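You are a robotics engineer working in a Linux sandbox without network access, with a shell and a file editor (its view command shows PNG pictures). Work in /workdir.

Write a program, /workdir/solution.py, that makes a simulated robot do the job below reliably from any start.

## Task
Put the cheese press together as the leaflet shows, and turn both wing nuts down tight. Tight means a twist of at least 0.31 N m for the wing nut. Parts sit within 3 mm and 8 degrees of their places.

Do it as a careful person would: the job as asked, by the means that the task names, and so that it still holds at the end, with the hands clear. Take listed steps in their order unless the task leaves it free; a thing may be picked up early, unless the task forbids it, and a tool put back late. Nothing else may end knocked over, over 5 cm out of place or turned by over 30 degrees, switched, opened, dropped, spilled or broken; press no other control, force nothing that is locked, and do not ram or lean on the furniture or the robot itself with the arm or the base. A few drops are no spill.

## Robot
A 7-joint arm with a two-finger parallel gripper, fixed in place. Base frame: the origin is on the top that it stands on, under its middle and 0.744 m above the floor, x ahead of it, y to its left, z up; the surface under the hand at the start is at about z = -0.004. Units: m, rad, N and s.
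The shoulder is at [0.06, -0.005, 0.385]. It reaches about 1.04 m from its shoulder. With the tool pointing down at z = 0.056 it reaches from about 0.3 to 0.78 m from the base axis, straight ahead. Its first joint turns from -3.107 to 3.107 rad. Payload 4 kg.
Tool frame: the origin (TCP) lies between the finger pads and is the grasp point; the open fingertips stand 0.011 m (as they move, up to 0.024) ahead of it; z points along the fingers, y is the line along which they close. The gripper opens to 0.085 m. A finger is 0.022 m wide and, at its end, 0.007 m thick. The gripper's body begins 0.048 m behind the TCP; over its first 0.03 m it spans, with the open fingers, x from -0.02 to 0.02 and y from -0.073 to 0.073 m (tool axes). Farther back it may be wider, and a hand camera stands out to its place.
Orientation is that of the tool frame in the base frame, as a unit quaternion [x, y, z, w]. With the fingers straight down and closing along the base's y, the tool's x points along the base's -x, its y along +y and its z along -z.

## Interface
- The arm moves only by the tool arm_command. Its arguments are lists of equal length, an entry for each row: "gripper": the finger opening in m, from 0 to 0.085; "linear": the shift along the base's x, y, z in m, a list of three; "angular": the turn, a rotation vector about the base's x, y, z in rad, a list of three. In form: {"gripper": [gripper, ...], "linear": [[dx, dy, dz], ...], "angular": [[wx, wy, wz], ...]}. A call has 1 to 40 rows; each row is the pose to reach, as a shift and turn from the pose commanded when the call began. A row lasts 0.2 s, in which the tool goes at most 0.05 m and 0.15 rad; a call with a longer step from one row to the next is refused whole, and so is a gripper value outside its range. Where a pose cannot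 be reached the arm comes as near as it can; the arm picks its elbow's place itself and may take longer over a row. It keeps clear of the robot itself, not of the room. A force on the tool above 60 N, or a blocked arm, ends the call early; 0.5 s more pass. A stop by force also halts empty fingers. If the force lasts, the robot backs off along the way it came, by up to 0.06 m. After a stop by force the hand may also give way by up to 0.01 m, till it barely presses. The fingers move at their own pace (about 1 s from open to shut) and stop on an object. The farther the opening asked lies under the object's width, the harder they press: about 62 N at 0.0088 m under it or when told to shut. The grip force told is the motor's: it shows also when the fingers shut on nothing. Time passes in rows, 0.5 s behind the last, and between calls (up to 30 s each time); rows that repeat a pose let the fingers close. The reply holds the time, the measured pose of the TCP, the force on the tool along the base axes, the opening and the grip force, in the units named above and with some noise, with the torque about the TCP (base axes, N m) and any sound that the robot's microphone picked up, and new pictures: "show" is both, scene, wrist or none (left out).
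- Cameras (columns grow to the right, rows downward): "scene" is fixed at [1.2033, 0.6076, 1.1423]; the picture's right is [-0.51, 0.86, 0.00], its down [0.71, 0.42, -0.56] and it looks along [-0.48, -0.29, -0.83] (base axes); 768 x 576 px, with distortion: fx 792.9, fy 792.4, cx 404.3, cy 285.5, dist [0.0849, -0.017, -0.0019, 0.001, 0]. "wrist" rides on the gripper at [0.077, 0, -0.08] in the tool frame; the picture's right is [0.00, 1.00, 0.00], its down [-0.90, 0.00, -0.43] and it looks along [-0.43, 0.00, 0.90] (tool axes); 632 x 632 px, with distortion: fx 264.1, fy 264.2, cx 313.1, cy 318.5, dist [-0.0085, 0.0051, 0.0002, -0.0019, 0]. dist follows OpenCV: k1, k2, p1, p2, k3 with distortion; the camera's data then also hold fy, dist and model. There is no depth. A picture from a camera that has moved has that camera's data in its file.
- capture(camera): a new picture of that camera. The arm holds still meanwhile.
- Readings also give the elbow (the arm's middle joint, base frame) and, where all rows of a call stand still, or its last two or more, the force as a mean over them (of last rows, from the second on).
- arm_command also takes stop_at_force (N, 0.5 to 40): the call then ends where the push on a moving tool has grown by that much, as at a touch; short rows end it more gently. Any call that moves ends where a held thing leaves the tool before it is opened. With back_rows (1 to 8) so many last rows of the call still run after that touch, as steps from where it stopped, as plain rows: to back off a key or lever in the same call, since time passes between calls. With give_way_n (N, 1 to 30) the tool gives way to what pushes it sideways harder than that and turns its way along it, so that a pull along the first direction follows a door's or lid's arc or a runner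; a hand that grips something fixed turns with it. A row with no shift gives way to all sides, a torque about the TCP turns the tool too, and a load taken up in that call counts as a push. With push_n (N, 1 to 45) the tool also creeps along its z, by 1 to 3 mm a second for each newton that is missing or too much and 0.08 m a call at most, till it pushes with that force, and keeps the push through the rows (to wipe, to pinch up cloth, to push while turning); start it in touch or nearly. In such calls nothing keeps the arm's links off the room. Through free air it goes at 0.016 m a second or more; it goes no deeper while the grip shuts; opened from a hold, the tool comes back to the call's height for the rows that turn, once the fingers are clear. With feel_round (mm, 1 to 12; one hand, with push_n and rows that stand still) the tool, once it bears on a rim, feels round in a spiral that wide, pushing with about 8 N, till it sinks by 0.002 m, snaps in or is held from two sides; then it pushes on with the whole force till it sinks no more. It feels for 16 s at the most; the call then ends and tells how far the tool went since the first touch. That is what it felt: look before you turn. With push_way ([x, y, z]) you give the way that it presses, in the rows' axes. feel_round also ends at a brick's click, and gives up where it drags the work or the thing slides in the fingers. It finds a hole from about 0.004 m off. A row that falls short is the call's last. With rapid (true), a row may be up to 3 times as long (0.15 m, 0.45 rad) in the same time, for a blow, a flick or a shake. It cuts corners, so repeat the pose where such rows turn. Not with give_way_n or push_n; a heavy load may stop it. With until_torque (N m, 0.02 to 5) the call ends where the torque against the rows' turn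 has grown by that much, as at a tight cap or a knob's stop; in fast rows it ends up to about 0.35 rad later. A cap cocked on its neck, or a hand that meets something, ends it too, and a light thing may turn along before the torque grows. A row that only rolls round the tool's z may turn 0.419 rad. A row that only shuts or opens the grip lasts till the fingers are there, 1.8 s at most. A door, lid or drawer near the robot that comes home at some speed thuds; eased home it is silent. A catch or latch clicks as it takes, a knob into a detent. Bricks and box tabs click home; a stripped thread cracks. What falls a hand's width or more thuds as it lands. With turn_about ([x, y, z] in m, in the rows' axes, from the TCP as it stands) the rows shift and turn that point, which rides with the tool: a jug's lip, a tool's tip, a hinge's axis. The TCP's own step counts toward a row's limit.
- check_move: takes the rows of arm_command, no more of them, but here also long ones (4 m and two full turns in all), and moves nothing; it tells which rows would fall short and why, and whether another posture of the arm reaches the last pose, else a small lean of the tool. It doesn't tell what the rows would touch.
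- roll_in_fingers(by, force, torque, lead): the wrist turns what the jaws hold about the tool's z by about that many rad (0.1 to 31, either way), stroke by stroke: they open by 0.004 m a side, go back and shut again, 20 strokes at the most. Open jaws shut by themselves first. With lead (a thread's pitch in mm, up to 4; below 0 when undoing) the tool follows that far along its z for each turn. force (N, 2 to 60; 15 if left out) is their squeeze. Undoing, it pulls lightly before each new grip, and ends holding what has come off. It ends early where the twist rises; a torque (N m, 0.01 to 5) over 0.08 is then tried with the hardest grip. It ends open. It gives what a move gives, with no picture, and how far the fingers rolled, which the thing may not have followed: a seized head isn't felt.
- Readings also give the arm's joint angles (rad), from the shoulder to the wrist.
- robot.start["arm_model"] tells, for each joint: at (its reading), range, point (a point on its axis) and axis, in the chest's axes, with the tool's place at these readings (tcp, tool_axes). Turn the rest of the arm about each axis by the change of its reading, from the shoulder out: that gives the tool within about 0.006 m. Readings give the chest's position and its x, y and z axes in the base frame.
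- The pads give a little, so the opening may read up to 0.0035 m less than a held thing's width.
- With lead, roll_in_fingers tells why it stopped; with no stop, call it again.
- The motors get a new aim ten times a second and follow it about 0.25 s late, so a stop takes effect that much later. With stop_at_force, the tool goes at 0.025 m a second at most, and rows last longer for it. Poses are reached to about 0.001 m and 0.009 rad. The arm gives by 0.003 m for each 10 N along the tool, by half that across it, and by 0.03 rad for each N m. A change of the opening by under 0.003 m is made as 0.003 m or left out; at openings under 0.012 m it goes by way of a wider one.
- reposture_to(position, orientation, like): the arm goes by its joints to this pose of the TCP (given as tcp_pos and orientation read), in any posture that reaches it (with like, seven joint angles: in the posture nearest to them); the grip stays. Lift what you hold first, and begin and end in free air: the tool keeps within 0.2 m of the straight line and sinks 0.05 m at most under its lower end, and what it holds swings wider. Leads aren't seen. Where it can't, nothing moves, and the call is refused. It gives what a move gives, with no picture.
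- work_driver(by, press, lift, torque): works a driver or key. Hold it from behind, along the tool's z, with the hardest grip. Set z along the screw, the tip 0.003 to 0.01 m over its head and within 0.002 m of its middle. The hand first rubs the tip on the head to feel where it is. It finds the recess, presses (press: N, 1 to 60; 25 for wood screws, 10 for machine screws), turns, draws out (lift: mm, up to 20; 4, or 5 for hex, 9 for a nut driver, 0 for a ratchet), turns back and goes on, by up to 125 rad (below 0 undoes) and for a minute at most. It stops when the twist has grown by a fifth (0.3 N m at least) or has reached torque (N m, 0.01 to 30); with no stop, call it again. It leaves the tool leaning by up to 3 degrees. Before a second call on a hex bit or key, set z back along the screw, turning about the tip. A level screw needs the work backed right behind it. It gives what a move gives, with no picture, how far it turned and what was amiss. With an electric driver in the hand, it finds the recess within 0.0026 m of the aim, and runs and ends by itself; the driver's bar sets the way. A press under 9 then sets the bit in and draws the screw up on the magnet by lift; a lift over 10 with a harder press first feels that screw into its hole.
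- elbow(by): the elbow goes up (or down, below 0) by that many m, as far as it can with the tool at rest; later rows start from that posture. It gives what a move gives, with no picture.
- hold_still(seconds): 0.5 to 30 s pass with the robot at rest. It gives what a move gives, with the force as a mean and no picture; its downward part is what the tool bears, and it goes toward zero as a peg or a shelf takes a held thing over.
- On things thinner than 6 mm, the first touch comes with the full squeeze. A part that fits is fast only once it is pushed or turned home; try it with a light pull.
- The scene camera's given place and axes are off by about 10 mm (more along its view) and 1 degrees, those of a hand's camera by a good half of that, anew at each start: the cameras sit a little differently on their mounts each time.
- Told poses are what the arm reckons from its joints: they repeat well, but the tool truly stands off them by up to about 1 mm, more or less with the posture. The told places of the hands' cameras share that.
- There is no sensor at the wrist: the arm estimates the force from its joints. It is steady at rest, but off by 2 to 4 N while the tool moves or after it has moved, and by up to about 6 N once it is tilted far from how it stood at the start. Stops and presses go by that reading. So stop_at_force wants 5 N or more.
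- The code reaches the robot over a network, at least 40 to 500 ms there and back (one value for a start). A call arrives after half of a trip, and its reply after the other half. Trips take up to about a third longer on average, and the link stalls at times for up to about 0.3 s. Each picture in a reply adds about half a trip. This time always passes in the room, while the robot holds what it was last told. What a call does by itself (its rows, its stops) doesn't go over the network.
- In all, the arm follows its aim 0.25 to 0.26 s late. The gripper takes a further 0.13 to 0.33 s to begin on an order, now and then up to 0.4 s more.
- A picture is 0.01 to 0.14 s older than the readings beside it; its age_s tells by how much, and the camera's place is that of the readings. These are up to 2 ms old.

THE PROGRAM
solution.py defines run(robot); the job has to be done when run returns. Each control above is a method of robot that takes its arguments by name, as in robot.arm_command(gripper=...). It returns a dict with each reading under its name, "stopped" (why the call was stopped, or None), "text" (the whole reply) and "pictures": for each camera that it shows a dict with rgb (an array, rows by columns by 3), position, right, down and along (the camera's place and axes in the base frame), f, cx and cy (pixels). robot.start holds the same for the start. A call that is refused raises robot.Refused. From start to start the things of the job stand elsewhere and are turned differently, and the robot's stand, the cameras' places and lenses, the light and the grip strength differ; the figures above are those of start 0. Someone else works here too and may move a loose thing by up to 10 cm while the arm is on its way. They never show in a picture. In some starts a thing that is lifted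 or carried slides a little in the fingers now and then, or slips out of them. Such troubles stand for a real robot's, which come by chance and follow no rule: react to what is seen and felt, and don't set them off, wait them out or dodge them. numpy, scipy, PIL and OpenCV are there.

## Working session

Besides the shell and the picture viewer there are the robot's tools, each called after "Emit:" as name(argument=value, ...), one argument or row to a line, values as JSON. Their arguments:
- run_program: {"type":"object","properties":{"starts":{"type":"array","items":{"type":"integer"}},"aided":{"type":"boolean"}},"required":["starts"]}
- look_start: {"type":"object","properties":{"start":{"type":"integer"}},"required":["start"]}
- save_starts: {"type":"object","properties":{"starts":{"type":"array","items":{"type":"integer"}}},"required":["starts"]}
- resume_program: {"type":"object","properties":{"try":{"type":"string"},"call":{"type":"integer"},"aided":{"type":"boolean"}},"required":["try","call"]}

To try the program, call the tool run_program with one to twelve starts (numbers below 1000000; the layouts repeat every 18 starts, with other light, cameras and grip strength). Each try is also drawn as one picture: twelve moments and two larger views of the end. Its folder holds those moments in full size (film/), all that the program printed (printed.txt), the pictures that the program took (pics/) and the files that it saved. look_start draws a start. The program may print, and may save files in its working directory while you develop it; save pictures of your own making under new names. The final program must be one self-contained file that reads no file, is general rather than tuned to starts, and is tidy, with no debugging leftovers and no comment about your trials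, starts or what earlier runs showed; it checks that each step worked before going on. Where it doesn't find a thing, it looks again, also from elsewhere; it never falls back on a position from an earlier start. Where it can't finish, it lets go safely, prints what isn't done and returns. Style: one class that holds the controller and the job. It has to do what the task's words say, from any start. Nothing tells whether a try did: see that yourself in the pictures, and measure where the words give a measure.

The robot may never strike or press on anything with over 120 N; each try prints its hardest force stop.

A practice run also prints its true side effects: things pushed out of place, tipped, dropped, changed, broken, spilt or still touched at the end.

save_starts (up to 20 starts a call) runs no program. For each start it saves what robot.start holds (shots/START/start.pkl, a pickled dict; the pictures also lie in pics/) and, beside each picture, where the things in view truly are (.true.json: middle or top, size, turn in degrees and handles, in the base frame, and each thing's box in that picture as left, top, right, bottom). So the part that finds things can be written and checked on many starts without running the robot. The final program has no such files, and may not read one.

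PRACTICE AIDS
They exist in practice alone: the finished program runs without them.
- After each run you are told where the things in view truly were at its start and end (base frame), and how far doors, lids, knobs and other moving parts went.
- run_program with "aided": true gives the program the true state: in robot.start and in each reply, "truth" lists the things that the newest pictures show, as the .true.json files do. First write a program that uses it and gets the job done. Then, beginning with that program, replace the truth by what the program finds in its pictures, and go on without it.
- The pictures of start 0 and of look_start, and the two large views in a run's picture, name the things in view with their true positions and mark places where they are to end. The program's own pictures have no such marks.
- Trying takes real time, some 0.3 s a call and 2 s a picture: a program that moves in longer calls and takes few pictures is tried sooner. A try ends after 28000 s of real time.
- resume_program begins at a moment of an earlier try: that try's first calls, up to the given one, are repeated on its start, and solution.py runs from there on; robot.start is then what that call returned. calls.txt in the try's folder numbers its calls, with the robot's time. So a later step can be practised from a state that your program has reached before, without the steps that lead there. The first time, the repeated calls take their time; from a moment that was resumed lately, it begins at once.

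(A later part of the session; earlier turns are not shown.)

```bash
cd /workdir && ls && wc -l src/*.py && cat build.sh devtail.py devopts.py && cat src/0*.py src/10_geom.py src/20_shapes.py
```

```text
__pycache__
build.sh
cal.py
dev.py
devopts.py
devtail.py
ed.py
exp1.py
exp2.py
kin.py
lay.py
lib.py
mont.py
o1.txt
o2.txt
pics
prof.py
prof2.py
runs
s10.py
s2.py
s3.py
s4.py
s5.py
s6.py
s7.py
s8.py
s9.py
shots
solution.py
src
start0
survey_exp.py
t1.py
t2.py
t3.py
t4.py
t5.py
v
   61 src/10_geom.py
  143 src/20_shapes.py
  300 src/30_vision.py
  168 src/40_space.py
   51 src/45_find.py
  102 src/47_grips.py
  673 src/50_press.py
 1498 total
#!/bin/bash
cd /workdir
if [ "$1" = final ]; then cat src/*.py > solution.py; else cat src/*.py devtail.py > solution.py; fi
python3 -m py_compile solution.py && wc -l solution.py


# ===== development only =====
import pickle, time, sys, os, traceback, functools
np.set_printoptions(precision=4, suppress=True, linewidth=200)
NAMES={'cheese press stand':'stand','whey pan':'pan','cheese mould':'mould','follower disc':'follower','pusher block':'pusher','pressure bar':'pressure bar','top bar':'top bar','coil spring':'spring','thrust collar':'collar','wing nut':'nut','cheese press leaflet':'leaflet'}
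STD=['stopped','text','time','tcp_pos','orientation','contact_force','mean force','torque','width','grip_force','joint angles','elbow',"joints allow a turn about the tool's z of",'chest position','chest axes','truth','pictures','taken']
class Spy:
    def __init__(s, robot):
        s._r=robot; s.start=robot.start; s.Refused=robot.Refused; s.n=0; s.truth=robot.start.get('truth',[]); s.calls=open('dev_calls.txt','w'); s.views=[]; s.t=0
    def __getattr__(s, name):
        f=getattr(s._r, name)
        def g(**k):
            s.n+=1
            try: r=f(**k)
            except s.Refused as e:
                say('REFUSED', name, e); raise
            if r.get('pictures'): s.truth=r.get('truth',[])
            extra={a:b for a,b in r.items() if a not in STD and not a.startswith(('stopped in','hardest press','stops so far'))}
            opt={a:b for a,b in k.items() if a not in ('gripper','linear','angular')}
            s.t=r.get('time',s.t)
            if 'tcp_pos' in r:
                print(s.n,name,len(k.get('gripper',[])),opt,'t',r['time'],r['tcp_pos'],'F',r.get('mean force',r['contact_force']),'T',r['torque'],'w',r['width'],r['grip_force'],'q',np.round(r['joint angles'],2),(r['stopped'] or '')[:70],extra or '',file=s.calls,flush=True)
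            if extra and name=='arm_command' and (list(extra)!=['heard'] or True) and not opt.get('push_n'): say('   !',str(extra)[:250])
            if r['stopped'] and 'as much as was asked' not in r['stopped'] and not opt.get('until_torque'): say('   ! STOP',r['stopped'][:200])
            return r
        return g
SPY=None; STATES={}
LOG=open('log.txt','w')
def say(*a): print('[%d]'%SPY.n,*a,file=LOG,flush=True)
def desc(p): return '%s %s yaw %.0f tilt %.0f sc %.2f'%(p.name,np.round(middle_of(p)*1000,1),np.degrees(bearing(p.R[:,0])),np.degrees(tilt_of(p.R)),p.score)
def vs_truth(p):
    T=[o for o in SPY.truth if NAMES.get(o['name'])==p.name]
    if not T: return ''
    o=min(T,key=lambda o:norm(middle_of(p)-o['centre'])); return '(err %s yaw %d tilt %s)'%(np.round((middle_of(p)-o['centre'])*1000,1),o['yaw'],o['tilt'])
def hook(name, before=None, after=None):
    f=getattr(CheesePress,name)
    @functools.wraps(f)
    def g(self,*a,**k):
        if before: before(self,*a,**k)
        r=f(self,*a,**k)
        if after: after(self,r,*a,**k)
        return r
    setattr(CheesePress,name,g)
def state(s): return {k:v for k,v in vars(s).items() if k not in ('robot','reply','grip_view','stand_views')}
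def checkpoint(s,*a,**k):
    STATES[SPY.n]=pickle.dumps(state(s))
def keep(s,v):
    who=[f.name for f in traceback.extract_stack() if f.name not in ('g','keep')][-1]
    cv2.imwrite('v%04d.png'%SPY.n,v.rgb[:,:,::-1]); checkpoint(s)
    SPY.views.append(dict(n=SPY.n,who=who,K=v.K,told=v.told,tool=v.tool,opening=v.opening,mount=s.mount,truth=SPY.truth,held=s.held,hold=s.hold,stand=s.stand,loose=list(s.loose),fitted=list(s.fitted)))
def hold_desc(h,part):
    a=part.R@h.R; return 'direct %s lean %.0f skew %.0f yaw %.0f p %s'%(h.direct,np.degrees(np.arcsin(a[2,0])),np.degrees(np.arcsin(a[2,1])),np.degrees(bearing(a[:,0])),np.round(h.p*1000,1))
hook('look',after=keep)
hook('get_bearings',after=lambda s,r:say('mount',np.round(s.mount*1000,1),'table %.4f scale %.3f'%(s.table,s.stand.scale),desc(s.stand),'leaflet',len(s.scenery)>2,'scores',[(p.name[:3],round(p.score,2)) for p in s.loose]))
hook('find',after=lambda s,r,*a:say('found',desc(r[0]),vs_truth(r[0])))
hook('survey',after=lambda s,r:say('SURVEY',[(p.name[:3],round(p.score,2)) for p in s.loose]))
hook('pick_up',before=lambda s,part,hold,v:say('  pick',hold_desc(hold,part)),after=lambda s,r,part,hold,v:say('  held w %.1f (%.1f) hold %s q %s'%(s.width*1000,hold.width*1000,np.round(s.hold.p*1000,1),np.round(s.joints,2))))
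hook('set_down',before=lambda s,spot:say('  set down',desc(spot)))
hook('aim',after=lambda s,r,*a:say('  aim',np.round(r[0]*1000,1),'stand',np.round(s.stand.p[:2]*1000,1),'%.2f deg sc %.2f'%(np.degrees(bearing(s.stand.R[:,0])),s.stand.score),'q',np.round(s.joints,2)))
hook('lower',after=lambda s,r,p,*a:say('  lowered: off',np.round((s.p-p)*1000,1)))
hook('find_middle',after=lambda s,r,p,a:say('  middle at z %.1f'%(s.p[2]*1000),np.round((r[0]-p)[:2]*1000,2),np.round(rotvec(r[1]@a.T)[2]*1000)))
hook('is_seated',after=lambda s,r,*a:say('  seated',r,'sc %.2f'%s.last_seen[0].score,np.round((s.last_seen[0].p-s.last_seen[1].p)*1000,1),vs_truth(s.last_seen[1])))
hook('straddle',after=lambda s,r,nut,h:say('  straddle',desc(nut.part),vs_truth(nut.part)))
hook('stroke',after=lambda s,r,nut,h,a,st:(r or st<0.1) and say('  stroke',r,'depth %.2f'%(nut.depth*1000),'w',s.width,'q',np.round(s.joints,2)))
hook('tighten',after=lambda s,r,nut:say('  twist %.2f'%nut.twist))
hook('tighten_nuts',before=checkpoint)
hook('recover',before=lambda s:(say('RECOVER t',SPY.t),checkpoint(s)))
hook('fit_part',before=lambda s,*a:(say('=====',a,'t',SPY.t),checkpoint(s)))
import builtins
def print(*a,**k):
    builtins.print(*a,**k)
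    if 'file' not in k: say('>>>',*a)
RESUME=None
exec(open('/workdir/devopts.py').read())
def run(robot):
    global SPY
    SPY=Spy(robot); job=CheesePress(SPY); t=time.time()
    if RESUME:
        vars(job).update(pickle.loads(pickle.load(open('/workdir/runs/%s/states.pkl'%RESUME[0],'rb'))[RESUME[1]])); SPY.n=RESUME[1]
        job.note(robot.start,job.goal)
    try: main(job)
    except KeyboardInterrupt: checkpoint(job); say('halted')
    finally:
        pickle.dump(SPY.views,open('views.pkl','wb')); pickle.dump(STATES,open('states.pkl','wb')); say('end t',SPY.t,'real %.0f'%(time.time()-t))
RESUME=None
def main(job):
    p0,R0,q0=job.p,job.R,list(job.joints)
    job.opening=0.034
    def tr(tag,p,R,like):
        try:
            k=dict(like=like) if like else {}
            r=SPY.reposture_to(position=list(map(float,p)),orientation=Rotation.from_matrix(R).as_quat().tolist(),**k); print(tag,'ok',np.round(r['joint angles'],2))
            try: SPY.reposture_to(position=list(map(float,p0)),orientation=Rotation.from_matrix(R0).as_quat().tolist(),like=q0)
            except Exception as e: print('   no way back',e)
        except Exception as e: print(tag,e)
    out=0.21; L=[out,0.5,0,1.45,0,1.2,0]
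    print(np.round(q0,2))
    tr('home',HOME,pointing_down(out),L)
    yaw=bearing(R0[:,0])
    for lean in (0.8,0.6,0.4,0.2,0):
        R=pointing_down(yaw)@rot(Y*lean); tr('lean %.1f'%lean,p0,R,L)
    tr('home nolike',HOME,pointing_down(out),None)
    tr('home yaw',HOME,pointing_down(yaw),L)
    tr('home low',HOME-Z*0.08,pointing_down(out),L)
import itertools
from types import SimpleNamespace as Record

import cv2
import numpy as np
from scipy.optimize import least_squares
from scipy.spatial.transform import Rotation

MM = 0.001
X, Y, Z = np.eye(3)


# ---------------------------------------------------------------------------------------------
# Small geometry helpers
# ---------------------------------------------------------------------------------------------

def norm(v):
    return np.linalg.norm(v, axis=-1)


def unit(v):
    v = np.asarray(v, float)
    return v / np.maximum(norm(v), 1e-12)[..., None]


def wrap(angle):
    return (angle + np.pi) % (2 * np.pi) - np.pi


def rot(vector):
    return Rotation.from_rotvec(vector).as_matrix()


def rotvec(matrix):
    return Rotation.from_matrix(matrix).as_rotvec()


def heading(angle):
    return np.array([np.cos(angle), np.sin(angle), 0.0])


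def bearing(v):
    return np.arctan2(v[..., 1], v[..., 0])


def at_height(p, z):
    return np.array([p[0], p[1], z])


def flat(v):
    return v * np.array([1.0, 1.0, 0.0])


def pointing_down(yaw):
    """Tool axes with the fingers straight down and the hand camera on the side of yaw."""
    return rot(Z * yaw) @ np.diag([1.0, -1.0, -1.0])


def tilt_of(axes):
    return np.arccos(np.clip(axes[..., 2, 2], -1, 1))


# ---------------------------------------------------------------------------------------------
# The parts' shapes, in mm at unit scale, with the origin in the middle of the underside.
# A shape is a table of edge samples: point, tangent, the normals of the two faces that meet
# there, and a radius, which is not zero where the edge is the outline of a round side.
# ---------------------------------------------------------------------------------------------

ROD_SPAN = 89.8
ROD_TOP = 200.4
ROD_RADIUS = 4.5
PLATE = (237.0, 142.0, 33.0)
PAN_FLOOR = 3.8
WING = [(9.3, 2.8), (20.7, 8.8), (22.0, 17.0), (20.6, 21.8), (14.0, 22.7), (12.3, 21.0), (8.2, 12.0)]


def edge_rows(points, tangents, face_a, face_b, radius=0.0):
    n = len(points)
    columns = [np.broadcast_to(c, (n, 3)) for c in (points, tangents, face_a, face_b)]
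    return np.column_stack(columns + [np.broadcast_to(radius, n)])


def ring(radius, z, seen='above', x=0.0):
    """A level circle; seen names the faces that meet in it."""
    angles = np.linspace(0, 2 * np.pi, int(np.clip(radius * 2.4, 20, 72)), endpoint=False)
    out = np.column_stack([np.cos(angles), np.sin(angles), 0 * angles])
    faces = {'above': (Z, out), 'below': (-Z, out), 'top': (Z, Z), 'bottom': (-Z, -Z),
             'outside': (out, out), 'behind': (-out, -out)}[seen]
    return edge_rows(out * radius + [x, 0, z], np.cross(Z, out), *faces)


def flank(radius_low, z_low, radius_high, z_high, x=0.0, spacing=3.0):
    """The two outlines of a round side."""
    t = np.linspace(0.08, 0.92, max(3, int((z_high - z_low) / spacing)))
    points = np.outer(z_low + t * (z_high - z_low), Z) + x * X
    radius = radius_low + t * (radius_high - radius_low)
    return np.vstack([edge_rows(points, Z, Z, Z, sign * radius) for sign in (1, -1)])


def segment(a, b, face_a, face_b, spacing):
    a, b = np.array(a, float), np.array(b, float)
    n = max(1, round(norm(b - a) / spacing))
    return edge_rows(a + np.outer((np.arange(n) + 0.5) / n, b - a), unit(b - a), face_a, face_b)


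def slab(length, width, height, corner, spacing):
    rows = []
    for out, along, reach, half in ((X, Y, length, width), (Y, X, width, length)):
        for side in (out, -out):
            a, b = (side * reach / 2 + along * k * (half / 2 - corner) for k in (-1, 1))
            step = min(spacing, half / 9)
            rows += [segment(a + Z * height, b + Z * height, Z, side, step),
                     segment(a, b, side, side, 2 * step)]
    return np.vstack(rows)


def wings():
    rows = []
    for side, face in itertools.product((1, -1), (Y, -Y)):
        corners = [np.array([side * x, 0, z]) + 1.7 * face for x, z in WING]
        for a, b in zip(corners, corners[1:]):
            rim = unit(np.cross(Y, b - a)) * side
            rows.append(segment(a, b, face, rim, 2.2))
    return np.vstack(rows)


def rods():
    return np.vstack([part for x in (-ROD_SPAN, ROD_SPAN) for part in (
        ring(ROD_RADIUS - 0.45, ROD_TOP, x=x),
        flank(ROD_RADIUS, ROD_TOP - 20, ROD_RADIUS, ROD_TOP - 1, x, 2.0),
        flank(ROD_RADIUS, 45, ROD_RADIUS, ROD_TOP - 20, x, 9.0))])


def holes(height):
    return [ring(5.4, height, x=x) for x in (-ROD_SPAN, ROD_SPAN)]


def kind(edges, radius, height, length=0.0, seat=0.0, entry=ROD_TOP, ledge=None, rests=(0,)):
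    """radius: half the width; length: for long parts; seat: its underside's height in the press;
    entry: the height from which it is guided there; ledge: the lowest at which it can be caught;
    rests: the tilts at which it may lie about."""
    return Record(edges=np.vstack(edges), radius=radius, height=height, length=length, seat=seat,
                  entry=entry, ledge=ledge or entry, rests=np.radians(rests))


KINDS = {
    'stand': kind([slab(*PLATE, 8, 8), ring(61.5, PLATE[2]), rods()], PLATE[1] / 2, PLATE[2], PLATE[0]),
    'pan': kind([ring(60.5, 19.0), ring(58.2, 19.0), ring(50.3, 8.8), ring(60.5, 0.5, 'outside')],
                60.5, 19.3, seat=29.5, entry=33.0),
    'mould': kind([ring(47.3, 68.4), ring(45.0, 68.4), ring(47.3, 1.0, 'outside'),
                   flank(47.3, 2, 47.3, 66, spacing=5)], 47.3, 68.4, seat=33.3, entry=38.3),
    'follower': kind([ring(43.6, 7.8), ring(12.0, 50.3), ring(14.2, 47.3, 'outside'),
                      flank(14.2, 10, 14.2, 47)], 43.6, 50.3, seat=37.3, entry=101.7),
    'pusher': kind([ring(21.8, 75.3), ring(6.3, 84.5), ring(21.8, 1.0, 'outside'),
                    flank(21.8, 2, 21.8, 74, spacing=4)], 21.8, 84.5, seat=45.5, entry=87.6, rests=(0, 90)),
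    'pressure bar': kind([slab(218, 32.3, 17.3, 4, 6), ring(8.3, 17.4), *holes(17.4)],
                         16.15, 17.3, 218, seat=120.8, ledge=129),
    'top bar': kind([slab(210, 24.6, 9.4, 4, 6), *holes(9.4)], 12.3, 9.4, 210, seat=176.3),
    'spring': kind([ring(8.7, 35.0, 'behind'), ring(8.7, 3.2, 'outside'), flank(8.6, 2, 8.6, 36, spacing=1.2)],
                   8.8, 38.2, seat=138.1, rests=(0, 90)),
    'nut': kind([ring(8.0, 12.0), ring(4.8, 12.0, 'top'), flank(9.4, 0, 8.0, 12), wings(),
                 ring(9.4, 0.2, 'below'), ring(4.8, 0.2, 'bottom')],
                9.5, 22.7, 44, seat=194.2, rests=(0, 96.7, 119)),
    'collar': kind([ring(11.3, 8.3), ring(5.3, 8.3), ring(11.2, 0.3, 'outside')], 11.3, 8.5, seat=185.7),
}


def make_part(name, p, axes, scale):
    return Record(name=name, p=np.array(p, float), R=np.array(axes, float), scale=scale, score=0.0)


def posed(part, p, axes=None):
    return make_part(part.name, p, part.R if axes is None else axes, part.scale)


def outline(part):
    """Points on the part's edges, from its origin in its own axes (m)."""
    edges = KINDS[part.name].edges
    return edges[edges[:, 12] == 0, :3] * part.scale * MM


def bottom_of(part):
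    return part.p[2] + (0 if is_upright(part) else (outline(part) @ part.R[2]).min())


def resting(name, tilt, floor, scale):
    """A part at x = y = 0 that rests on the floor, tilted about its x."""
    part = make_part(name, Z * floor, rot(X * tilt), scale)
    if tilt:
        part.p[2] -= (outline(part) @ part.R[2]).min()
    return part


def middle_of(part):
    return part.p + part.R[:, 2] * KINDS[part.name].height * part.scale * MM / 2


def is_upright(part):
    return tilt_of(part.R) < 0.5


def has_heading(part):
    """Whether a turn about the vertical shows."""
    return KINDS[part.name].length > 0 or not is_upright(part)cat: 'src/0*.py': No such file or directory
```

```bash
cd /workdir && cat src/30_vision.py src/40_space.py
```

```text
# ---------------------------------------------------------------------------------------------
# Pictures from the hand camera
# ---------------------------------------------------------------------------------------------

def fingertip(opening):
    """How far the fingertips stand ahead of the TCP; they swing on a parallelogram."""
    return np.sqrt(0.0568 ** 2 - (opening / 2 - 0.00544) ** 2) - 0.0325


def told_pose(picture):
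    axes = np.array([picture['right'], picture['down'], picture['along']], float).T
    return np.array(picture['position'], float), Rotation.from_matrix(axes).as_matrix()


def make_view(picture, tool, opening, mount):
    """An undistorted picture with its camera; tool is the TCP's (position, axes)."""
    matrix = np.array([[picture['f'], 0, picture['cx']],
                       [0, picture.get('fy', picture['f']), picture['cy']], [0, 0, 1.0]])
    rgb = picture['rgb']
    maps = cv2.initUndistortRectifyMap(matrix, np.array(picture.get('dist', [0.0] * 5), float), None,
                                       matrix, rgb.shape[1::-1], cv2.CV_32FC1)
    rgb = cv2.remap(rgb, *maps, cv2.INTER_CUBIC, borderMode=cv2.BORDER_REPLICATE)
    view = Record(rgb=rgb, K=matrix, told=told_pose(picture), tool=tool, opening=opening)
    remount(view, mount)
    return view


def mounted(told, mount):
    """The camera's pose: the told one, corrected by a shift and a turn in its own axes."""
    return told[0] + told[1] @ mount[:3], told[1] @ rot(mount[3:])


def remount(view, mount):
    view.p, view.R = mounted(view.told, mount)
    view.free = beside_gripper(view)
    view.cache, view.screens = {}, []


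def beside_gripper(view):
    """Mask of the pixels that the gripper doesn't cover."""
    p, axes = view.tool
    half, tip = view.opening / 2, fingertip(view.opening)
    pad = [(0.0115, half - 0.0007, tip + 0.0007), (0.0115, half + 0.009, tip + 0.0007),
           (0.0115, half - 0.0007, tip - 0.04), (0.0115, half + 0.016, tip - 0.04)]
    links = [(0.02, half + 0.002, tip - 0.037), (0.02, half + 0.03, tip - 0.037),
             (0.02, 0.076, tip - 0.075), (0.02, 0.004, -0.06), (0.02, 0.076, -0.09)]
    body = [(0.032, 0.04, -0.047), (0.032, -0.04, -0.047), (0.04, 0.04, -0.1), (0.04, -0.04, -0.1)]
    mask = np.zeros(view.rgb.shape[:2], np.uint8)
    mask[3:-3, 3:-3] = 1
    for corners, side in itertools.product((pad, links, body), (1, -1)):
        points = np.vstack([np.array(corners) * [front, side, 1] for front in (1, -1)])
        hull = cv2.convexHull(project(view, p + points @ axes.T).round().astype(np.int32))
        cv2.fillConvexPoly(mask, hull, 0)
    return cv2.erode(mask, np.ones((3, 3), np.uint8))


def hide(view, points):
    """Takes what the points enclose out of the view's usable pixels."""
    hull = cv2.convexHull(project(view, points).round().astype(np.int32))
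    cv2.fillConvexPoly(view.free, hull, 0)
    cv2.polylines(view.free, [hull], True, 0, 7)


def project(view, points):
    c = (points - view.p) @ view.R
    return c[..., :2] / np.maximum(c[..., 2:], 0.005) * view.K.diagonal()[:2] + view.K[:2, 2]


def sample(image, uv):
    """Bilinear samples at a 2-d array of pixel positions."""
    uv = uv.astype(np.float32)
    return cv2.remap(image, uv[..., 0], uv[..., 1], cv2.INTER_LINEAR)


def tones(view, channel):
    """The picture in which edges are sought: its colours, or just how red it is."""
    if channel not in view.cache:
        image = np.sqrt(view.rgb.astype(np.float32) * 255)
        if channel == 'red':
            r, g, _ = cv2.split(cv2.GaussianBlur(view.rgb.astype(np.float32), (0, 0), 0.7))
            image = np.clip((r - g) / (r + g + 10), 0.06, 0.38) * 420
            image = cv2.morphologyEx(image, cv2.MORPH_CLOSE, cv2.getStructuringElement(cv2.MORPH_ELLIPSE, (5, 5)))
        view.cache[channel] = cv2.GaussianBlur(image, (0, 0), 0.7)
    return view.cache[channel]


def gradient_tensor(image):
    gx, gy = (np.atleast_3d(cv2.Scharr(image, -1, *order, scale=1 / 32)) for order in ((1, 0), (0, 1)))
    return cv2.merge([np.einsum('ijk,ijk->ij', a, b) for a, b in ((gx, gx), (gx, gy), (gy, gy))])


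def level_warp(view, image, corner, step, size, z, flags=cv2.INTER_LINEAR):
    """The picture laid on the level plane z: columns run along x, rows along y."""
    plane = np.column_stack([X * step, Y * step, at_height(corner, z) - view.p])
    return cv2.warpPerspective(image, view.K @ view.R.T @ plane, (size, size),
                               flags=flags | cv2.WARP_INVERSE_MAP)


# ---------------------------------------------------------------------------------------------
# Where the hand camera truly sits, from the same marks seen in several pictures
# ---------------------------------------------------------------------------------------------

def landmarks(view):
    """Rays (camera axes) and descriptors of the marks in a picture, found as seen from above."""
    size, step = 800, view.p[2] / view.K[0, 0]
    corner = view.p + flat(view.R[:, 2]) * 0.2 * view.p[2] - step * size / 2
    grey = level_warp(view, cv2.cvtColor(view.rgb, cv2.COLOR_RGB2GRAY), corner, step, size, 0, cv2.INTER_CUBIC)
    mask = level_warp(view, cv2.erode(view.free, np.ones((15, 15), np.uint8)), corner, step, size, 0)
    sift = cv2.SIFT_create(1500, contrastThreshold=0.015, enable_precise_upscale=True)
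    keys, descriptors = sift.detectAndCompute(grey, mask)
    spots = np.array([(*key.pt, 0) for key in keys]).reshape(-1, 3) * step + flat(corner)
    return unit((spots - view.p) @ view.R), descriptors


def matched_rays(views):
    marks = [landmarks(view) for view in views]
    pairs = []
    for (a, (rays_a, marks_a)), (b, (rays_b, marks_b)) in itertools.combinations(zip(views, marks), 2):
        if norm(a.p - b.p) > 0.03 and min(len(rays_a), len(rays_b)) > 10:
            best = [m for m, second in cv2.BFMatcher().knnMatch(marks_a, marks_b, k=2)
                    if m.distance < 0.75 * second.distance]
            if best:
                pairs.append((a, b, rays_a[[m.queryIdx for m in best]], rays_b[[m.trainIdx for m in best]]))
    return pairs


def ray_misses(mount, pairs):
    """By how many pixels the two rays to each mark pass each other."""
    misses = []
    for a, b, rays_a, rays_b in pairs:
        (pa, axes_a), (pb, axes_b) = mounted(a.told, mount), mounted(b.told, mount)
        da, db = rays_a @ axes_a.T, rays_b @ axes_b.T
        na, nb = np.cross(pb - pa, da), np.cross(pb - pa, db)
        misses.append(a.K[0, 0] * np.sum(na * db, 1) / np.hypot(norm(na), norm(nb)))
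    return np.concatenate(misses)


def solve_mount(pairs):
    mount = np.zeros(6)
    for tolerance in (5, 1.5, 0.4):
        mount = least_squares(ray_misses, mount, args=(pairs,), loss='cauchy', f_scale=tolerance,
                              x_scale=0.01).x
    return mount


def triangulated(pairs):
    points = []
    for a, b, rays_a, rays_b in pairs:
        da, db = rays_a @ a.R.T, rays_b @ b.R.T
        across = np.cross(da, db)
        sine = np.maximum(norm(across), 1e-6)
        depth = np.sum(np.cross(b.p - a.p, db) * across, 1) / sine ** 2
        good = (sine > 0.15) & (np.abs(across @ (b.p - a.p)) / sine < 0.002) & (depth > 0.05)
        points.append((a.p + da * depth[:, None])[good])
    return np.vstack(points)


# ---------------------------------------------------------------------------------------------
# Finding a shape in pictures and fitting its pose
# ---------------------------------------------------------------------------------------------

def channel_of(name):
    return 'red' if name == 'spring' else 'colour'


def visible_edges(part, eye, edges=None):
    """Points and tangents (base frame) of the part's edges that face a camera at eye."""
    edges = KINDS[part.name].edges if edges is None else edges
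    size = part.scale * MM
    sight = (eye - part.p) @ part.R / size - edges[:, :3]
    radius = edges[:, 12:]
    span = np.maximum(norm(sight[:, :2])[:, None], 1e-6)
    toward, sine = sight * [1, 1, 0] / span, np.clip(radius / span, -1, 1)
    points = edges[:, :3] + radius * (toward * sine + np.cross(Z, toward) * np.sqrt(1 - sine ** 2))
    facing = np.maximum(np.sum(edges[:, 6:9] * sight, 1), np.sum(edges[:, 9:12] * sight, 1)) > 0
    shown = np.where(radius[:, 0] == 0, facing, np.abs(sine[:, 0]) < 0.7)
    return part.p + points[shown] @ part.R.T * size, edges[shown, 3:6] @ part.R.T


def edge_offsets(view, part, reach, edges=None):
    """For each visible edge sample: its point, its normal in the picture, and the offset and
    strength (0 to 1) of the likeliest picture edge within reach pixels along that normal."""
    channel = channel_of(part.name)
    if (channel, 'tensor') not in view.cache:
        view.cache[channel, 'tensor'] = gradient_tensor(tones(view, channel))
    points, tangents = visible_edges(part, view.p, edges)
    uv = project(view, points)
    shown = sample(view.free, uv[None])[0] > 0 if len(uv) else np.zeros(0, bool)
    for body in view.screens:
        shown[shown] = distance(body, np.linspace(points[shown], view.p, 60)[1:]).min(0) > 0.001
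    if not shown.any():
        return None
    points, uv = points[shown], uv[shown]
    tx, ty = unit(project(view, points + 1e-4 * tangents[shown]) - uv).T[:, :, None]
    normal = np.column_stack([-ty, tx])
    steps = np.arange(-reach - 0.5, reach + 0.75, 0.5)
    xx, xy, yy = np.moveaxis(sample(view.cache[channel, 'tensor'], uv[:, None] + normal[:, None] * steps[:, None]), 2, 0)
    slope = np.sqrt(np.maximum((xx - yy) * (ty * ty - tx * tx) - 4 * xy * tx * ty, 0))
    before, here, after = slope[:, :-2], slope[:, 1:-1], slope[:, 2:]
    strength = here / (here + 5) * (here >= before) * (here > after)
    rows = np.arange(len(uv))
    best = np.argmax(strength * np.exp(-(steps[1:-1] / reach) ** 2), 1)
    curve = np.minimum((before + after - 2 * here)[rows, best], -1e-6)
    offset = steps[1:-1][best] + np.clip(0.25 * (before - after)[rows, best] / curve, -0.25, 0.25)
    return points, normal, offset, strength[rows, best]


def fit(part, views, freedom, reaches=(4, 3, 2, 2, 1.5, 1.5), edges=None):
    """A copy of the part, moved onto the edges in the pictures.  Each row of freedom is a
    motion that it may make: shift (3), turn about its origin (3) and change of scale (1)."""
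    part = Record(**vars(part))
    freedom = np.array(freedom, float).reshape(-1, 7)
    for reach in reaches:
        slopes, misses = [], []
        for view in views:
            found = edge_offsets(view, part, reach, edges)
            if found is None:
                continue
            points, normal, offset, strength = found
            uv, arm = project(view, points), points - part.p
            pull = np.column_stack([np.sum((project(view, points + 1e-5 * axis) - uv) * normal, 1) * 1e5
                                    for axis in (X, Y, Z)])
            weight = strength / np.sqrt(1 + (2.5 * offset / reach) ** 2)
            slopes.append(np.column_stack([pull, np.cross(arm, pull), np.sum(pull * arm, 1)]) * weight[:, None])
            misses.append(offset * weight)
        if not slopes:
            break
        slope = np.vstack(slopes) @ freedom.T
        damping = np.diag(freedom ** 2 @ ([1 / 0.003 ** 2] * 3 + [1 / 0.1 ** 2] * 3 + [1 / 0.02 ** 2]))
        move = np.linalg.solve(slope.T @ slope + damping, slope.T @ np.concatenate(misses)) @ freedom
        part.p, part.R, part.scale = part.p + move[:3], rot(move[3:6]) @ part.R, part.scale * (1 + move[6])
    part.score = support(part, views, edges)
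    return part


def support(part, views, edges=None):
    """How well the pictures bear out the part's edges, from 0 to 1."""
    found = [f for f in (edge_offsets(view, part, 1.5, edges) for view in views) if f is not None]
    if sum(len(f[2]) for f in found) < 12:
        return 0.0
    return float(np.mean(np.concatenate([f[3] * np.exp(-(f[2] / 1.2) ** 2) for f in found])))


SHIFT_X, SHIFT_Y, SHIFT_Z, TURN_X, TURN_Y, TURN_Z, GROW = np.eye(7)
ON_TABLE = [SHIFT_X, SHIFT_Y, TURN_Z]


def make_map(views, centre, half, step):
    return Record(views=views, corner=flat(centre) - [half, half, 0], step=step,
                  size=int(2 * half / step) + 1, levels={})


def edge_level(chart, z, channel):
    """Level edges at height z on which the pictures agree: the double-angle direction, by strength."""
    if (z, channel) not in chart.levels:
        total, seen = 0, 0
        for view in chart.views:
            blur = 0.45 * chart.step * view.K[0, 0] / max(view.p[2] - z, 0.05)
            image = cv2.GaussianBlur(tones(view, channel), (0, 0), blur)
            where = (chart.corner, chart.step, chart.size, z)
            xx, xy, yy = cv2.split(gradient_tensor(level_warp(view, image, *where)))
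            shown = cv2.erode(level_warp(view, view.free, *where, cv2.INTER_NEAREST), np.ones((3, 3), np.uint8))
            cells = np.arange(chart.size, dtype=np.float32) * chart.step
            away = (cells + chart.corner[0] - view.p[0]) ** 2 + ((cells + chart.corner[1] - view.p[1]) ** 2)[:, None]
            weight = (shown / (1 + away / (view.p[2] - z) ** 2) ** 2).astype(np.float32)
            total = total + np.array([yy - xx, -2 * xy]) * (weight / (xx + yy + 30))
            seen = seen + weight
        chart.levels[z, channel] = total / (seen + 0.15)
    return chart.levels[z, channel]


def candidates(chart, model, turns, count):
    """The places and turns (about z) at which the model, kept at its height, fits the chart best."""
    points, tangents = visible_edges(model, model.p + Z * 5 + X * 0.001)
    keep = (np.abs(tangents[:, 2]) < 0.7) & (points[:, 2] - model.p[2] < 0.1)
    every = max(1, keep.sum() // 70)
    points, tangents = points[keep][::every], tangents[keep][::every]
    heights = [round(z / 0.004) * 0.004 for z in points[:, 2]]
    rim = int(norm(points[:, :2] - model.p[:2]).max() / chart.step) + 2
    levels = {z: np.pad(edge_level(chart, z, channel_of(model.name)), ((0, 0), (rim, rim), (rim, rim)))
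              for z in set(heights)}
    n = chart.size
    best, best_turn = np.full((n, n), -np.inf, np.float32), np.zeros((n, n))
    for turn in turns:
        cells = np.round((points - model.p) @ rot(Z * turn).T / chart.step).astype(int) + rim
        angles = 2 * (np.arctan2(tangents[:, 1], tangents[:, 0]) + turn)
        score = np.zeros((n, n), np.float32)
        for (i, j, _), z, angle in zip(cells, heights, angles):
            for layer, share in zip(levels[z], (np.cos(angle), np.sin(angle))):
                cv2.scaleAdd(layer[j:j + n, i:i + n], share, score, score)
        best_turn[score > best] = turn
        np.maximum(best, score, out=best)
    apart = 2 * int(0.008 / chart.step) + 1
    rows, columns = np.nonzero((best == cv2.dilate(best, np.ones((apart, apart), np.uint8))) & (best > 0))
    order = np.argsort(-best[rows, columns])[:count]
    return [make_part(model.name, at_height(chart.corner + np.array([i, j, 0]) * chart.step, model.p[2]),
                      rot(Z * best_turn[j, i]) @ model.R, model.scale)
            for j, i in zip(rows[order], columns[order])]


# ---------------------------------------------------------------------------------------------
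# Room and reach
# ---------------------------------------------------------------------------------------------

SHOULDER = np.array([0.06, 0.0, 0.385])
UPPER_ARM, FOREARM, HAND = 0.421, 0.314, 0.309
REACH = (0.25, 0.724)           # the wrist's distance from the shoulder
ROLL_RANGE = 2.7                # the hand's roll either way from "camera facing outward"
WRIST_BEND = 1.8


def solid(p, axes, half=(0.0, 0.0), radius=0.0, z=(0.0, 0.0), wall=None):
    """An upright prism in its own axes: a rectangle grown by radius, or just a wall along its rim."""
    return Record(p=p, R=axes, half=np.array(half), radius=radius, z=z, wall=wall)


def top_of(body):
    return body.p[2] + body.z[1]


def solids_of(part):
    spec, k = KINDS[part.name], part.scale * MM

    def post(radius, low, high, x=0.0, wall=None):
        return solid(part.p + part.R[:, 0] * x * k, part.R, radius=radius * k, z=(low * k, high * k), wall=wall)

    def block(length, width, low, high):
        return solid(part.p, part.R, (length * k / 2, width * k / 2), z=(low * k, high * k))

    if part.name == 'stand':
        return [block(PLATE[0], PLATE[1], 0, PLATE[2])] + [post(ROD_RADIUS, 0, ROD_TOP, x) for x in (-ROD_SPAN, ROD_SPAN)]
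    if part.name in ('pan', 'mould'):
        return [post(spec.radius - 1.15, 0, spec.height, wall=1.15 * k)]
    if part.name == 'follower':
        return [post(spec.radius, 0, 8), post(14.2, 0, spec.height)]
    if part.name == 'pusher':
        return [post(spec.radius, 0, 75.3), post(7.7, 0, spec.height)]
    if part.name == 'nut':
        return [post(spec.radius, 0, 12), block(spec.length, 3.4, 5, spec.height)]
    if spec.length:
        return [block(spec.length, 2 * spec.radius, 0, spec.height)]
    return [post(spec.radius, 0, spec.height)]


def distance(body, points, filled=False):
    """Signed distance of points from a solid."""
    local = (points - body.p) @ body.R
    over = np.abs(local[..., :2]) - body.half
    side = norm(np.maximum(over, 0)) + np.minimum(over.max(-1), 0) - body.radius
    if body.wall and not filled:
        side = np.abs(side) - body.wall
    end = np.maximum(body.z[0] - local[..., 2], local[..., 2] - body.z[1])
    return np.hypot(np.maximum(side, 0), np.maximum(end, 0)) + np.minimum(np.maximum(side, end), 0)


def hand_spheres(opening):
    """Spheres (x, y, z, radius; tool axes) that fill the fingers, the gripper, its camera and the wrist."""
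    half, tip = opening / 2, fingertip(opening)
    finger = [(x, half + r, tip - back, r) for back, r in ((0.0035, 0.0035), (0.01, 0.0038), (0.018, 0.0048),
                                                           (0.027, 0.006), (0.037, 0.007))
              for x in (r - 0.011, 0, 0.011 - r)]
    link = np.linspace((half + 0.016, tip - 0.049, 0.009), (0.052 + 0.11 * opening, -0.07, 0.013), 5)
    finger += [(x, *row) for row in link for x in (-0.007, 0.007)]
    body = [(0, y, -0.068, 0.02) for y in (-0.03, 0, 0.03)] + [(0, 0, -0.1, 0.04), (0, 0, -0.125, 0.042)]
    body += [(0, 0, z, 0.046) for z in np.linspace(-0.15, -HAND, 6)]
    body += [(0.05, 0, -0.115, 0.022)] + [(0.08, y, -0.094, 0.023) for y in (-0.01, 0.01)]
    return np.vstack([finger, np.array(finger) * [1, -1, 1, 1], body])


def clearance(p, axes, spheres, bodies, table):
    """For tool poses, the least room between the solids and the spheres (tool axes) or the forearm."""
    p, axes = p.reshape(-1, 3), axes.reshape(-1, 3, 3)
    wrist = wrist_of(p, axes)
    forearm = np.linspace(wrist, elbow_of(wrist), 5, axis=1)
    centres = np.concatenate([p[:, None] + spheres[:, :3] @ axes.transpose(0, 2, 1), forearm], 1)
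    radii = np.concatenate([spheres[:, 3], np.full(5, 0.06)])
    room = (centres[..., 2] - radii - table)[:, radii > 0.008].min(1)
    for body in bodies:
        near = distance(body, p) < HAND + FOREARM
        room[near] = np.minimum(room[near], (distance(body, centres[near]) - radii).min(1))
    return room


def wrist_of(p, axes):
    return p - HAND * axes[..., 2]


def elbow_of(wrist):
    """The elbow's highest place for a place of the wrist."""
    span = np.clip(norm(wrist - SHOULDER), *REACH)[..., None]
    toward = unit(wrist - SHOULDER)
    along = (UPPER_ARM ** 2 - FOREARM ** 2 + span ** 2) / (2 * span)
    return SHOULDER + toward * along + unit(Z - toward * toward[..., 2:]) * np.sqrt(UPPER_ARM ** 2 - along ** 2)


def roll_of(p, axes):
    """About what the last joint reads at this pose."""
    x, z = axes[..., 0], axes[..., 2]
    camera_side = x + z * x[..., 2:] / (1 - z[..., 2:])
    return wrap(bearing(camera_side) - bearing(wrist_of(p, axes) - SHOULDER))


def reachable(p, axes):
    wrist = wrist_of(p, axes)
    span = norm(wrist - SHOULDER)
    bend = np.arccos(np.clip(np.sum(unit(wrist - elbow_of(wrist)) * axes[..., 2], -1), -1, 1))
    return (REACH[0] <= span) & (span <= REACH[1]) & (bend < WRIST_BEND) & (np.abs(roll_of(p, axes)) <= ROLL_RANGE)


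def within_reach(p, axes):
    """The place nearest to p, at the same height, that the tool reaches with these axes."""
    offset = wrist_of(p, axes) - SHOULDER
    low, high = (np.sqrt(max(r ** 2 - offset[2] ** 2, 0.04)) for r in REACH)
    return p + unit(flat(offset)) * (np.clip(norm(offset[:2]), low, high) - norm(offset[:2]))


def line_between(start, end, step=0.04, turn=0.12):
    """Poses from start to end along a straight line, by the shortest turn."""
    shift, vector = end[0] - start[0], rotvec(end[1] @ start[1].T)
    n = max(1, int(np.ceil(max(norm(shift) / step, norm(vector) / turn))))
    return [(start[0] + shift * f, rot(vector * f) @ start[1]) for f in np.arange(1, n + 1) / n]


def swing_between(start, end, roll_now, step=0.035, turn=0.11):
    """Poses from start to end round the robot's base, rolling the way that the last joint allows."""
    a, b = start[0] - flat(SHOULDER), end[0] - flat(SHOULDER)
    sweep = wrap(bearing(b) - bearing(a))
    quaternion = Rotation.from_matrix(end[1] @ start[1].T).as_quat()
    yaw = wrap(2 * np.arctan2(quaternion[2], quaternion[3]))
    yaw += 2 * np.pi * round((roll_of(*end) - roll_now - yaw + sweep) / (2 * np.pi))
    lean = rotvec(end[1] @ start[1].T @ rot(-Z * yaw))
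    length = norm(b - a) + abs(sweep) ** 2 * 0.2
    n = max(1, int(np.ceil(max(length / step, (abs(yaw) + norm(lean)) / turn))))
    poses = []
    for f in np.arange(1, n + 1) / n:
        out = norm(a[:2]) + f * (norm(b[:2]) - norm(a[:2]))
        p = flat(SHOULDER) + heading(bearing(a) + f * sweep) * out + Z * (a[2] + f * (b[2] - a[2]))
        axes = rot(lean * f) @ rot(Z * yaw * f) @ start[1]
        poses.append((within_reach(p, axes), axes))
    return poses


def leaflet_solid(points, table):
    """The standing leaflet and the space behind it, from the marks found on its sloping face."""
    points = points[(points[:, 2] > table + 0.02) & (points[:, 2] < table + 0.32) & (norm(points[:, :2]) < 1.2)]
    if len(points) < 40:
        return None
    random, best = np.random.default_rng(0), np.zeros(len(points), bool)
    for a, b, c in points[random.integers(len(points), size=(600, 3))]:
        normal = unit(np.cross(b - a, c - a))
        on_it = np.abs((points - a) @ normal) < 0.004
        if 0.15 < abs(normal[2]) < 0.85 and on_it.sum() > best.sum():
            best = on_it
    if best.sum() < 30:
        return None
    face = points[best]
    middle = np.median(face, 0)
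    face = face[norm(face - middle) < 0.3]
    normal = np.linalg.svd(face - face.mean(0), full_matrices=False)[2][2]
    normal = normal * np.sign(normal[2])
    along = unit(np.cross(Z, normal))
    axes = np.column_stack([along, np.cross(normal, along), normal])
    left, right = np.percentile((face - middle) @ along, (1, 99))
    low, high = ((z - middle[2]) / axes[2, 1] for z in (table - 0.02, table + 0.275))
    centre = middle + axes @ [(left + right) / 2, (low + high) / 2, np.mean((face - middle) @ normal)]
    return solid(centre, axes, (max((right - left) / 2 + 0.03, 0.22), (high - low) / 2), z=(-0.15, 0.002))
```

```bash
cd /workdir && cat src/45_find.py src/47_grips.py
```

```text
# ---------------------------------------------------------------------------------------------
# Finding the things on the table
# ---------------------------------------------------------------------------------------------

def best_views(views, point, count=6):
    """The nearest views that show the point."""
    showing = [view for view in views if sample(view.free, project(view, point)[None, None])[0, 0]]
    return sorted(showing, key=lambda view: norm(view.p - point))[:count]


def refit(part, views):
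    """The part, moved level onto its edges in the pictures."""
    freedom = [SHIFT_X, SHIFT_Y] + [TURN_Z] * has_heading(part)
    return fit(part, best_views(views, middle_of(part)), freedom)


def upright_nut(nut, views):
    """An upright nut near its known place, whichever way its wings point."""
    guesses = [posed(nut, nut.p, rot(Z * turn)) for turn in np.arange(0, np.pi, 0.15)]
    return max((refit(guess, views) for guess in guesses), key=lambda seen: seen.score)


def find_stand(views, centre, half):
    """The stand, which also tells the table's height and the size of all parts."""
    chart = make_map(views, centre, half, 0.004)
    guesses = [guess for table, scale in itertools.product((-0.01, 0.005), (0.94, 0.98, 1.02, 1.06))
               for guess in candidates(chart, resting('stand', 0, table, scale), np.arange(0, np.pi, 0.035), 1)]
    freedom = [SHIFT_X, SHIFT_Y, SHIFT_Z, TURN_Z, GROW]
    return max((fit(guess, views, freedom, (5, 4, 3, 3, 2, 2, 1.5, 1.5, 1.5)) for guess in guesses),
               key=lambda stand: stand.score)


def is_taken(part, bodies):
    """Whether the part would stand in or right above one of the solids."""
    spec, middle = KINDS[part.name], middle_of(part)
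    column = np.linspace(at_height(middle, part.p[2] + 0.001), middle - Z * 0.001, 3)
    return any(distance(body, column).min() < min(0.7 * spec.radius * MM, 0.012) for body in bodies)


def sightings(name, chart, floor, scale, has_room):
    """Where parts of that name may lie on a floor, best first."""
    spec, found = KINDS[name], []
    for tilt in spec.rests:
        model = resting(name, tilt, floor, scale)
        step = chart.step / (0.5 * max(spec.length, spec.height) * MM)
        turns = np.arange(0, 2 * np.pi if tilt else np.pi, step) if has_heading(model) else [0]
        guesses = [guess for guess in candidates(chart, model, turns, 40) if has_room(guess)]
        found += [refit(guess, chart.views) for guess in guesses[:6]]
    return sorted(found, key=lambda part: -part.score)


# ---------------------------------------------------------------------------------------------
# Ways to hold a part.  A hold is the tool's pose in the part's axes, with the fingers' openings.
# ---------------------------------------------------------------------------------------------

def grip(width, touch, tips=0.0, out=0.0, play=0.007, squeeze=0.01):
    """In mm at unit scale: the width held, the height of the touch, that of the fingertips (0: down
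    to what the part lies on) and, for a pinched wall, its distance from the axis.  In m: the open
    fingers' play on each side and how far under the width they are told to shut."""
    return Record(width=width, touch=touch, tips=tips, out=out, play=play, squeeze=squeeze)


GRIPS = {
    'pan': grip(2.3, 15, 10.5, out=59.35),
    'mould': grip(2.3, 58, 46, out=46.15),
    'follower': grip(28.4, 41, 30),
    'pusher': grip(43.6, 62, 50),
    'pressure bar': grip(32.3, 10),
    'top bar': grip(24.6, 6),
    'spring': grip(17.4, 25, 16, squeeze=0.006),
    'nut': grip(44, 17, 5, play=0.005),
    'collar': grip(22.6, 5.5),
}
RIGHTING_LEAN = np.radians(40)      # how far the hand can lean to its camera's side near the table


def tool_pose(p, axes, hold):
    """The tool's pose, or poses, for a part at p and axes that is held in this way."""
    return p + axes @ hold.p, axes @ hold.R


def part_pose(p, axes, hold):
    """The held part's position and axes for a pose of the tool."""
    part_axes = axes @ hold.R.T
    return p - part_axes @ hold.p, part_axes


def taken_at(hold, part, p, axes):
    """The same grip, with the tool at p and axes."""
    return Record(**{**vars(hold), 'p': (p - part.p) @ part.R, 'R': part.R.T @ axes})


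def make_hold(part, floor, touch, axes):
    """The hold in which the pads, with these tool axes, cover the point of touch as well as may be."""
    spec, k = GRIPS[part.name], part.scale * MM
    width, low = spec.width * k, not (spec.tips and is_upright(part))
    spare = 0.0005 if not is_upright(part) or abs(axes[2, 1]) > 0.01 else 0.0015
    lowest = floor + spare if low else part.p[2] + spec.tips * k
    height = touch[2] - lowest - (width / 2 + 0.007) * abs(axes[2, 1])
    margin = min(0.011, 0.5 * max(height, 0.002) / max(abs(axes[2, 0]), 1e-6))
    depth = min((height - margin * abs(axes[2, 0])) / -axes[2, 2], 0.014)
    p = touch + axes[:, 2] * (depth - fingertip(width)) + axes[:, 0] * np.sign(axes[2, 0]) * (0.011 - margin)
    hold = Record(width=width, open=width + 2 * spec.play, shut=max(width - spec.squeeze, 0.0),
                  above_floor=spare if low and depth < 0.014 else None)
    return taken_at(hold, part, p, axes)


def turning_holds(scale):
    """Two holds for a nut on its rod.  A light one on the wing tips, which slips off at the nut's stop,
    and one on the hub, in which the fingers' edges push the wings round."""
    wings, hub = GRIPS['nut'].width * scale * MM, 17.7 * scale * MM
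    return [Record(width=width, open=wings + 0.01, shut=width - squeeze,
                   p=Z * (0.005 + fingertip(width)), R=pointing_down(yaw))
            for width, squeeze, yaw in ((wings, 0.005, np.pi / 2), (hub, 0.01, -0.45))]


def either_way(*values):
    return [0] + [sign * value for value in values for sign in (1, -1)]


def righting_tilt(hold):
    """The tilt that is left when a part in this hold is set down as upright as the hand allows."""
    lean = np.arctan2(hold.R[1, 2], -hold.R[2, 2])
    return np.clip(lean, -RIGHTING_LEAN, RIGHTING_LEAN) - lean


def holds(part, floor):
    """All ways to take the part.  A direct one serves to fit it or, if it lies on its side, to stand
    it up; the others only serve to bring it to a better place."""
    spec, k = GRIPS[part.name], part.scale * MM
    is_bar, is_nut, upright = part.name.endswith('bar'), part.name == 'nut', is_upright(part)
    yaws = np.arange(0, 2 * np.pi, np.pi / 12)
    if has_heading(part):
        yaws = bearing(part.R[:, 0]) + np.array([0, np.pi]) + (0 if is_bar else np.pi / 2)
    leans = either_way(8, 16, 24, 32) if upright else either_way(15, 30, 50, 58, 65)
    skews = either_way(4, 9, 14) if has_heading(part) else [0]
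    shifts = either_way(40, 75) if is_bar else {spec.out, -spec.out}
    found = []
    for yaw, lean, skew, shift in itertools.product(yaws, np.radians(leans), np.radians(skews), shifts):
        down = pointing_down(yaw)
        touch = part.p + k * (part.R[:, 2] * spec.touch + down[:, 0 if is_bar else 1] * shift)
        hold = make_hold(part, floor, touch, down @ rot(Y * lean) @ rot(X * skew))
        hold.direct = not (skew or is_bar and shift or is_nut and upright and lean)
        hold.cost = 2 * abs(lean) + 6 * abs(skew) + 0.008 * abs(shift) * is_bar
        if not upright:
            left = abs(righting_tilt(hold))
            hold.direct &= left < (0.55 if is_nut else 0.05)
            hold.cost = 3 * left if hold.direct else hold.cost
        hold.cost += 0 if hold.direct else 2.5
        found.append(hold)
    return found
```

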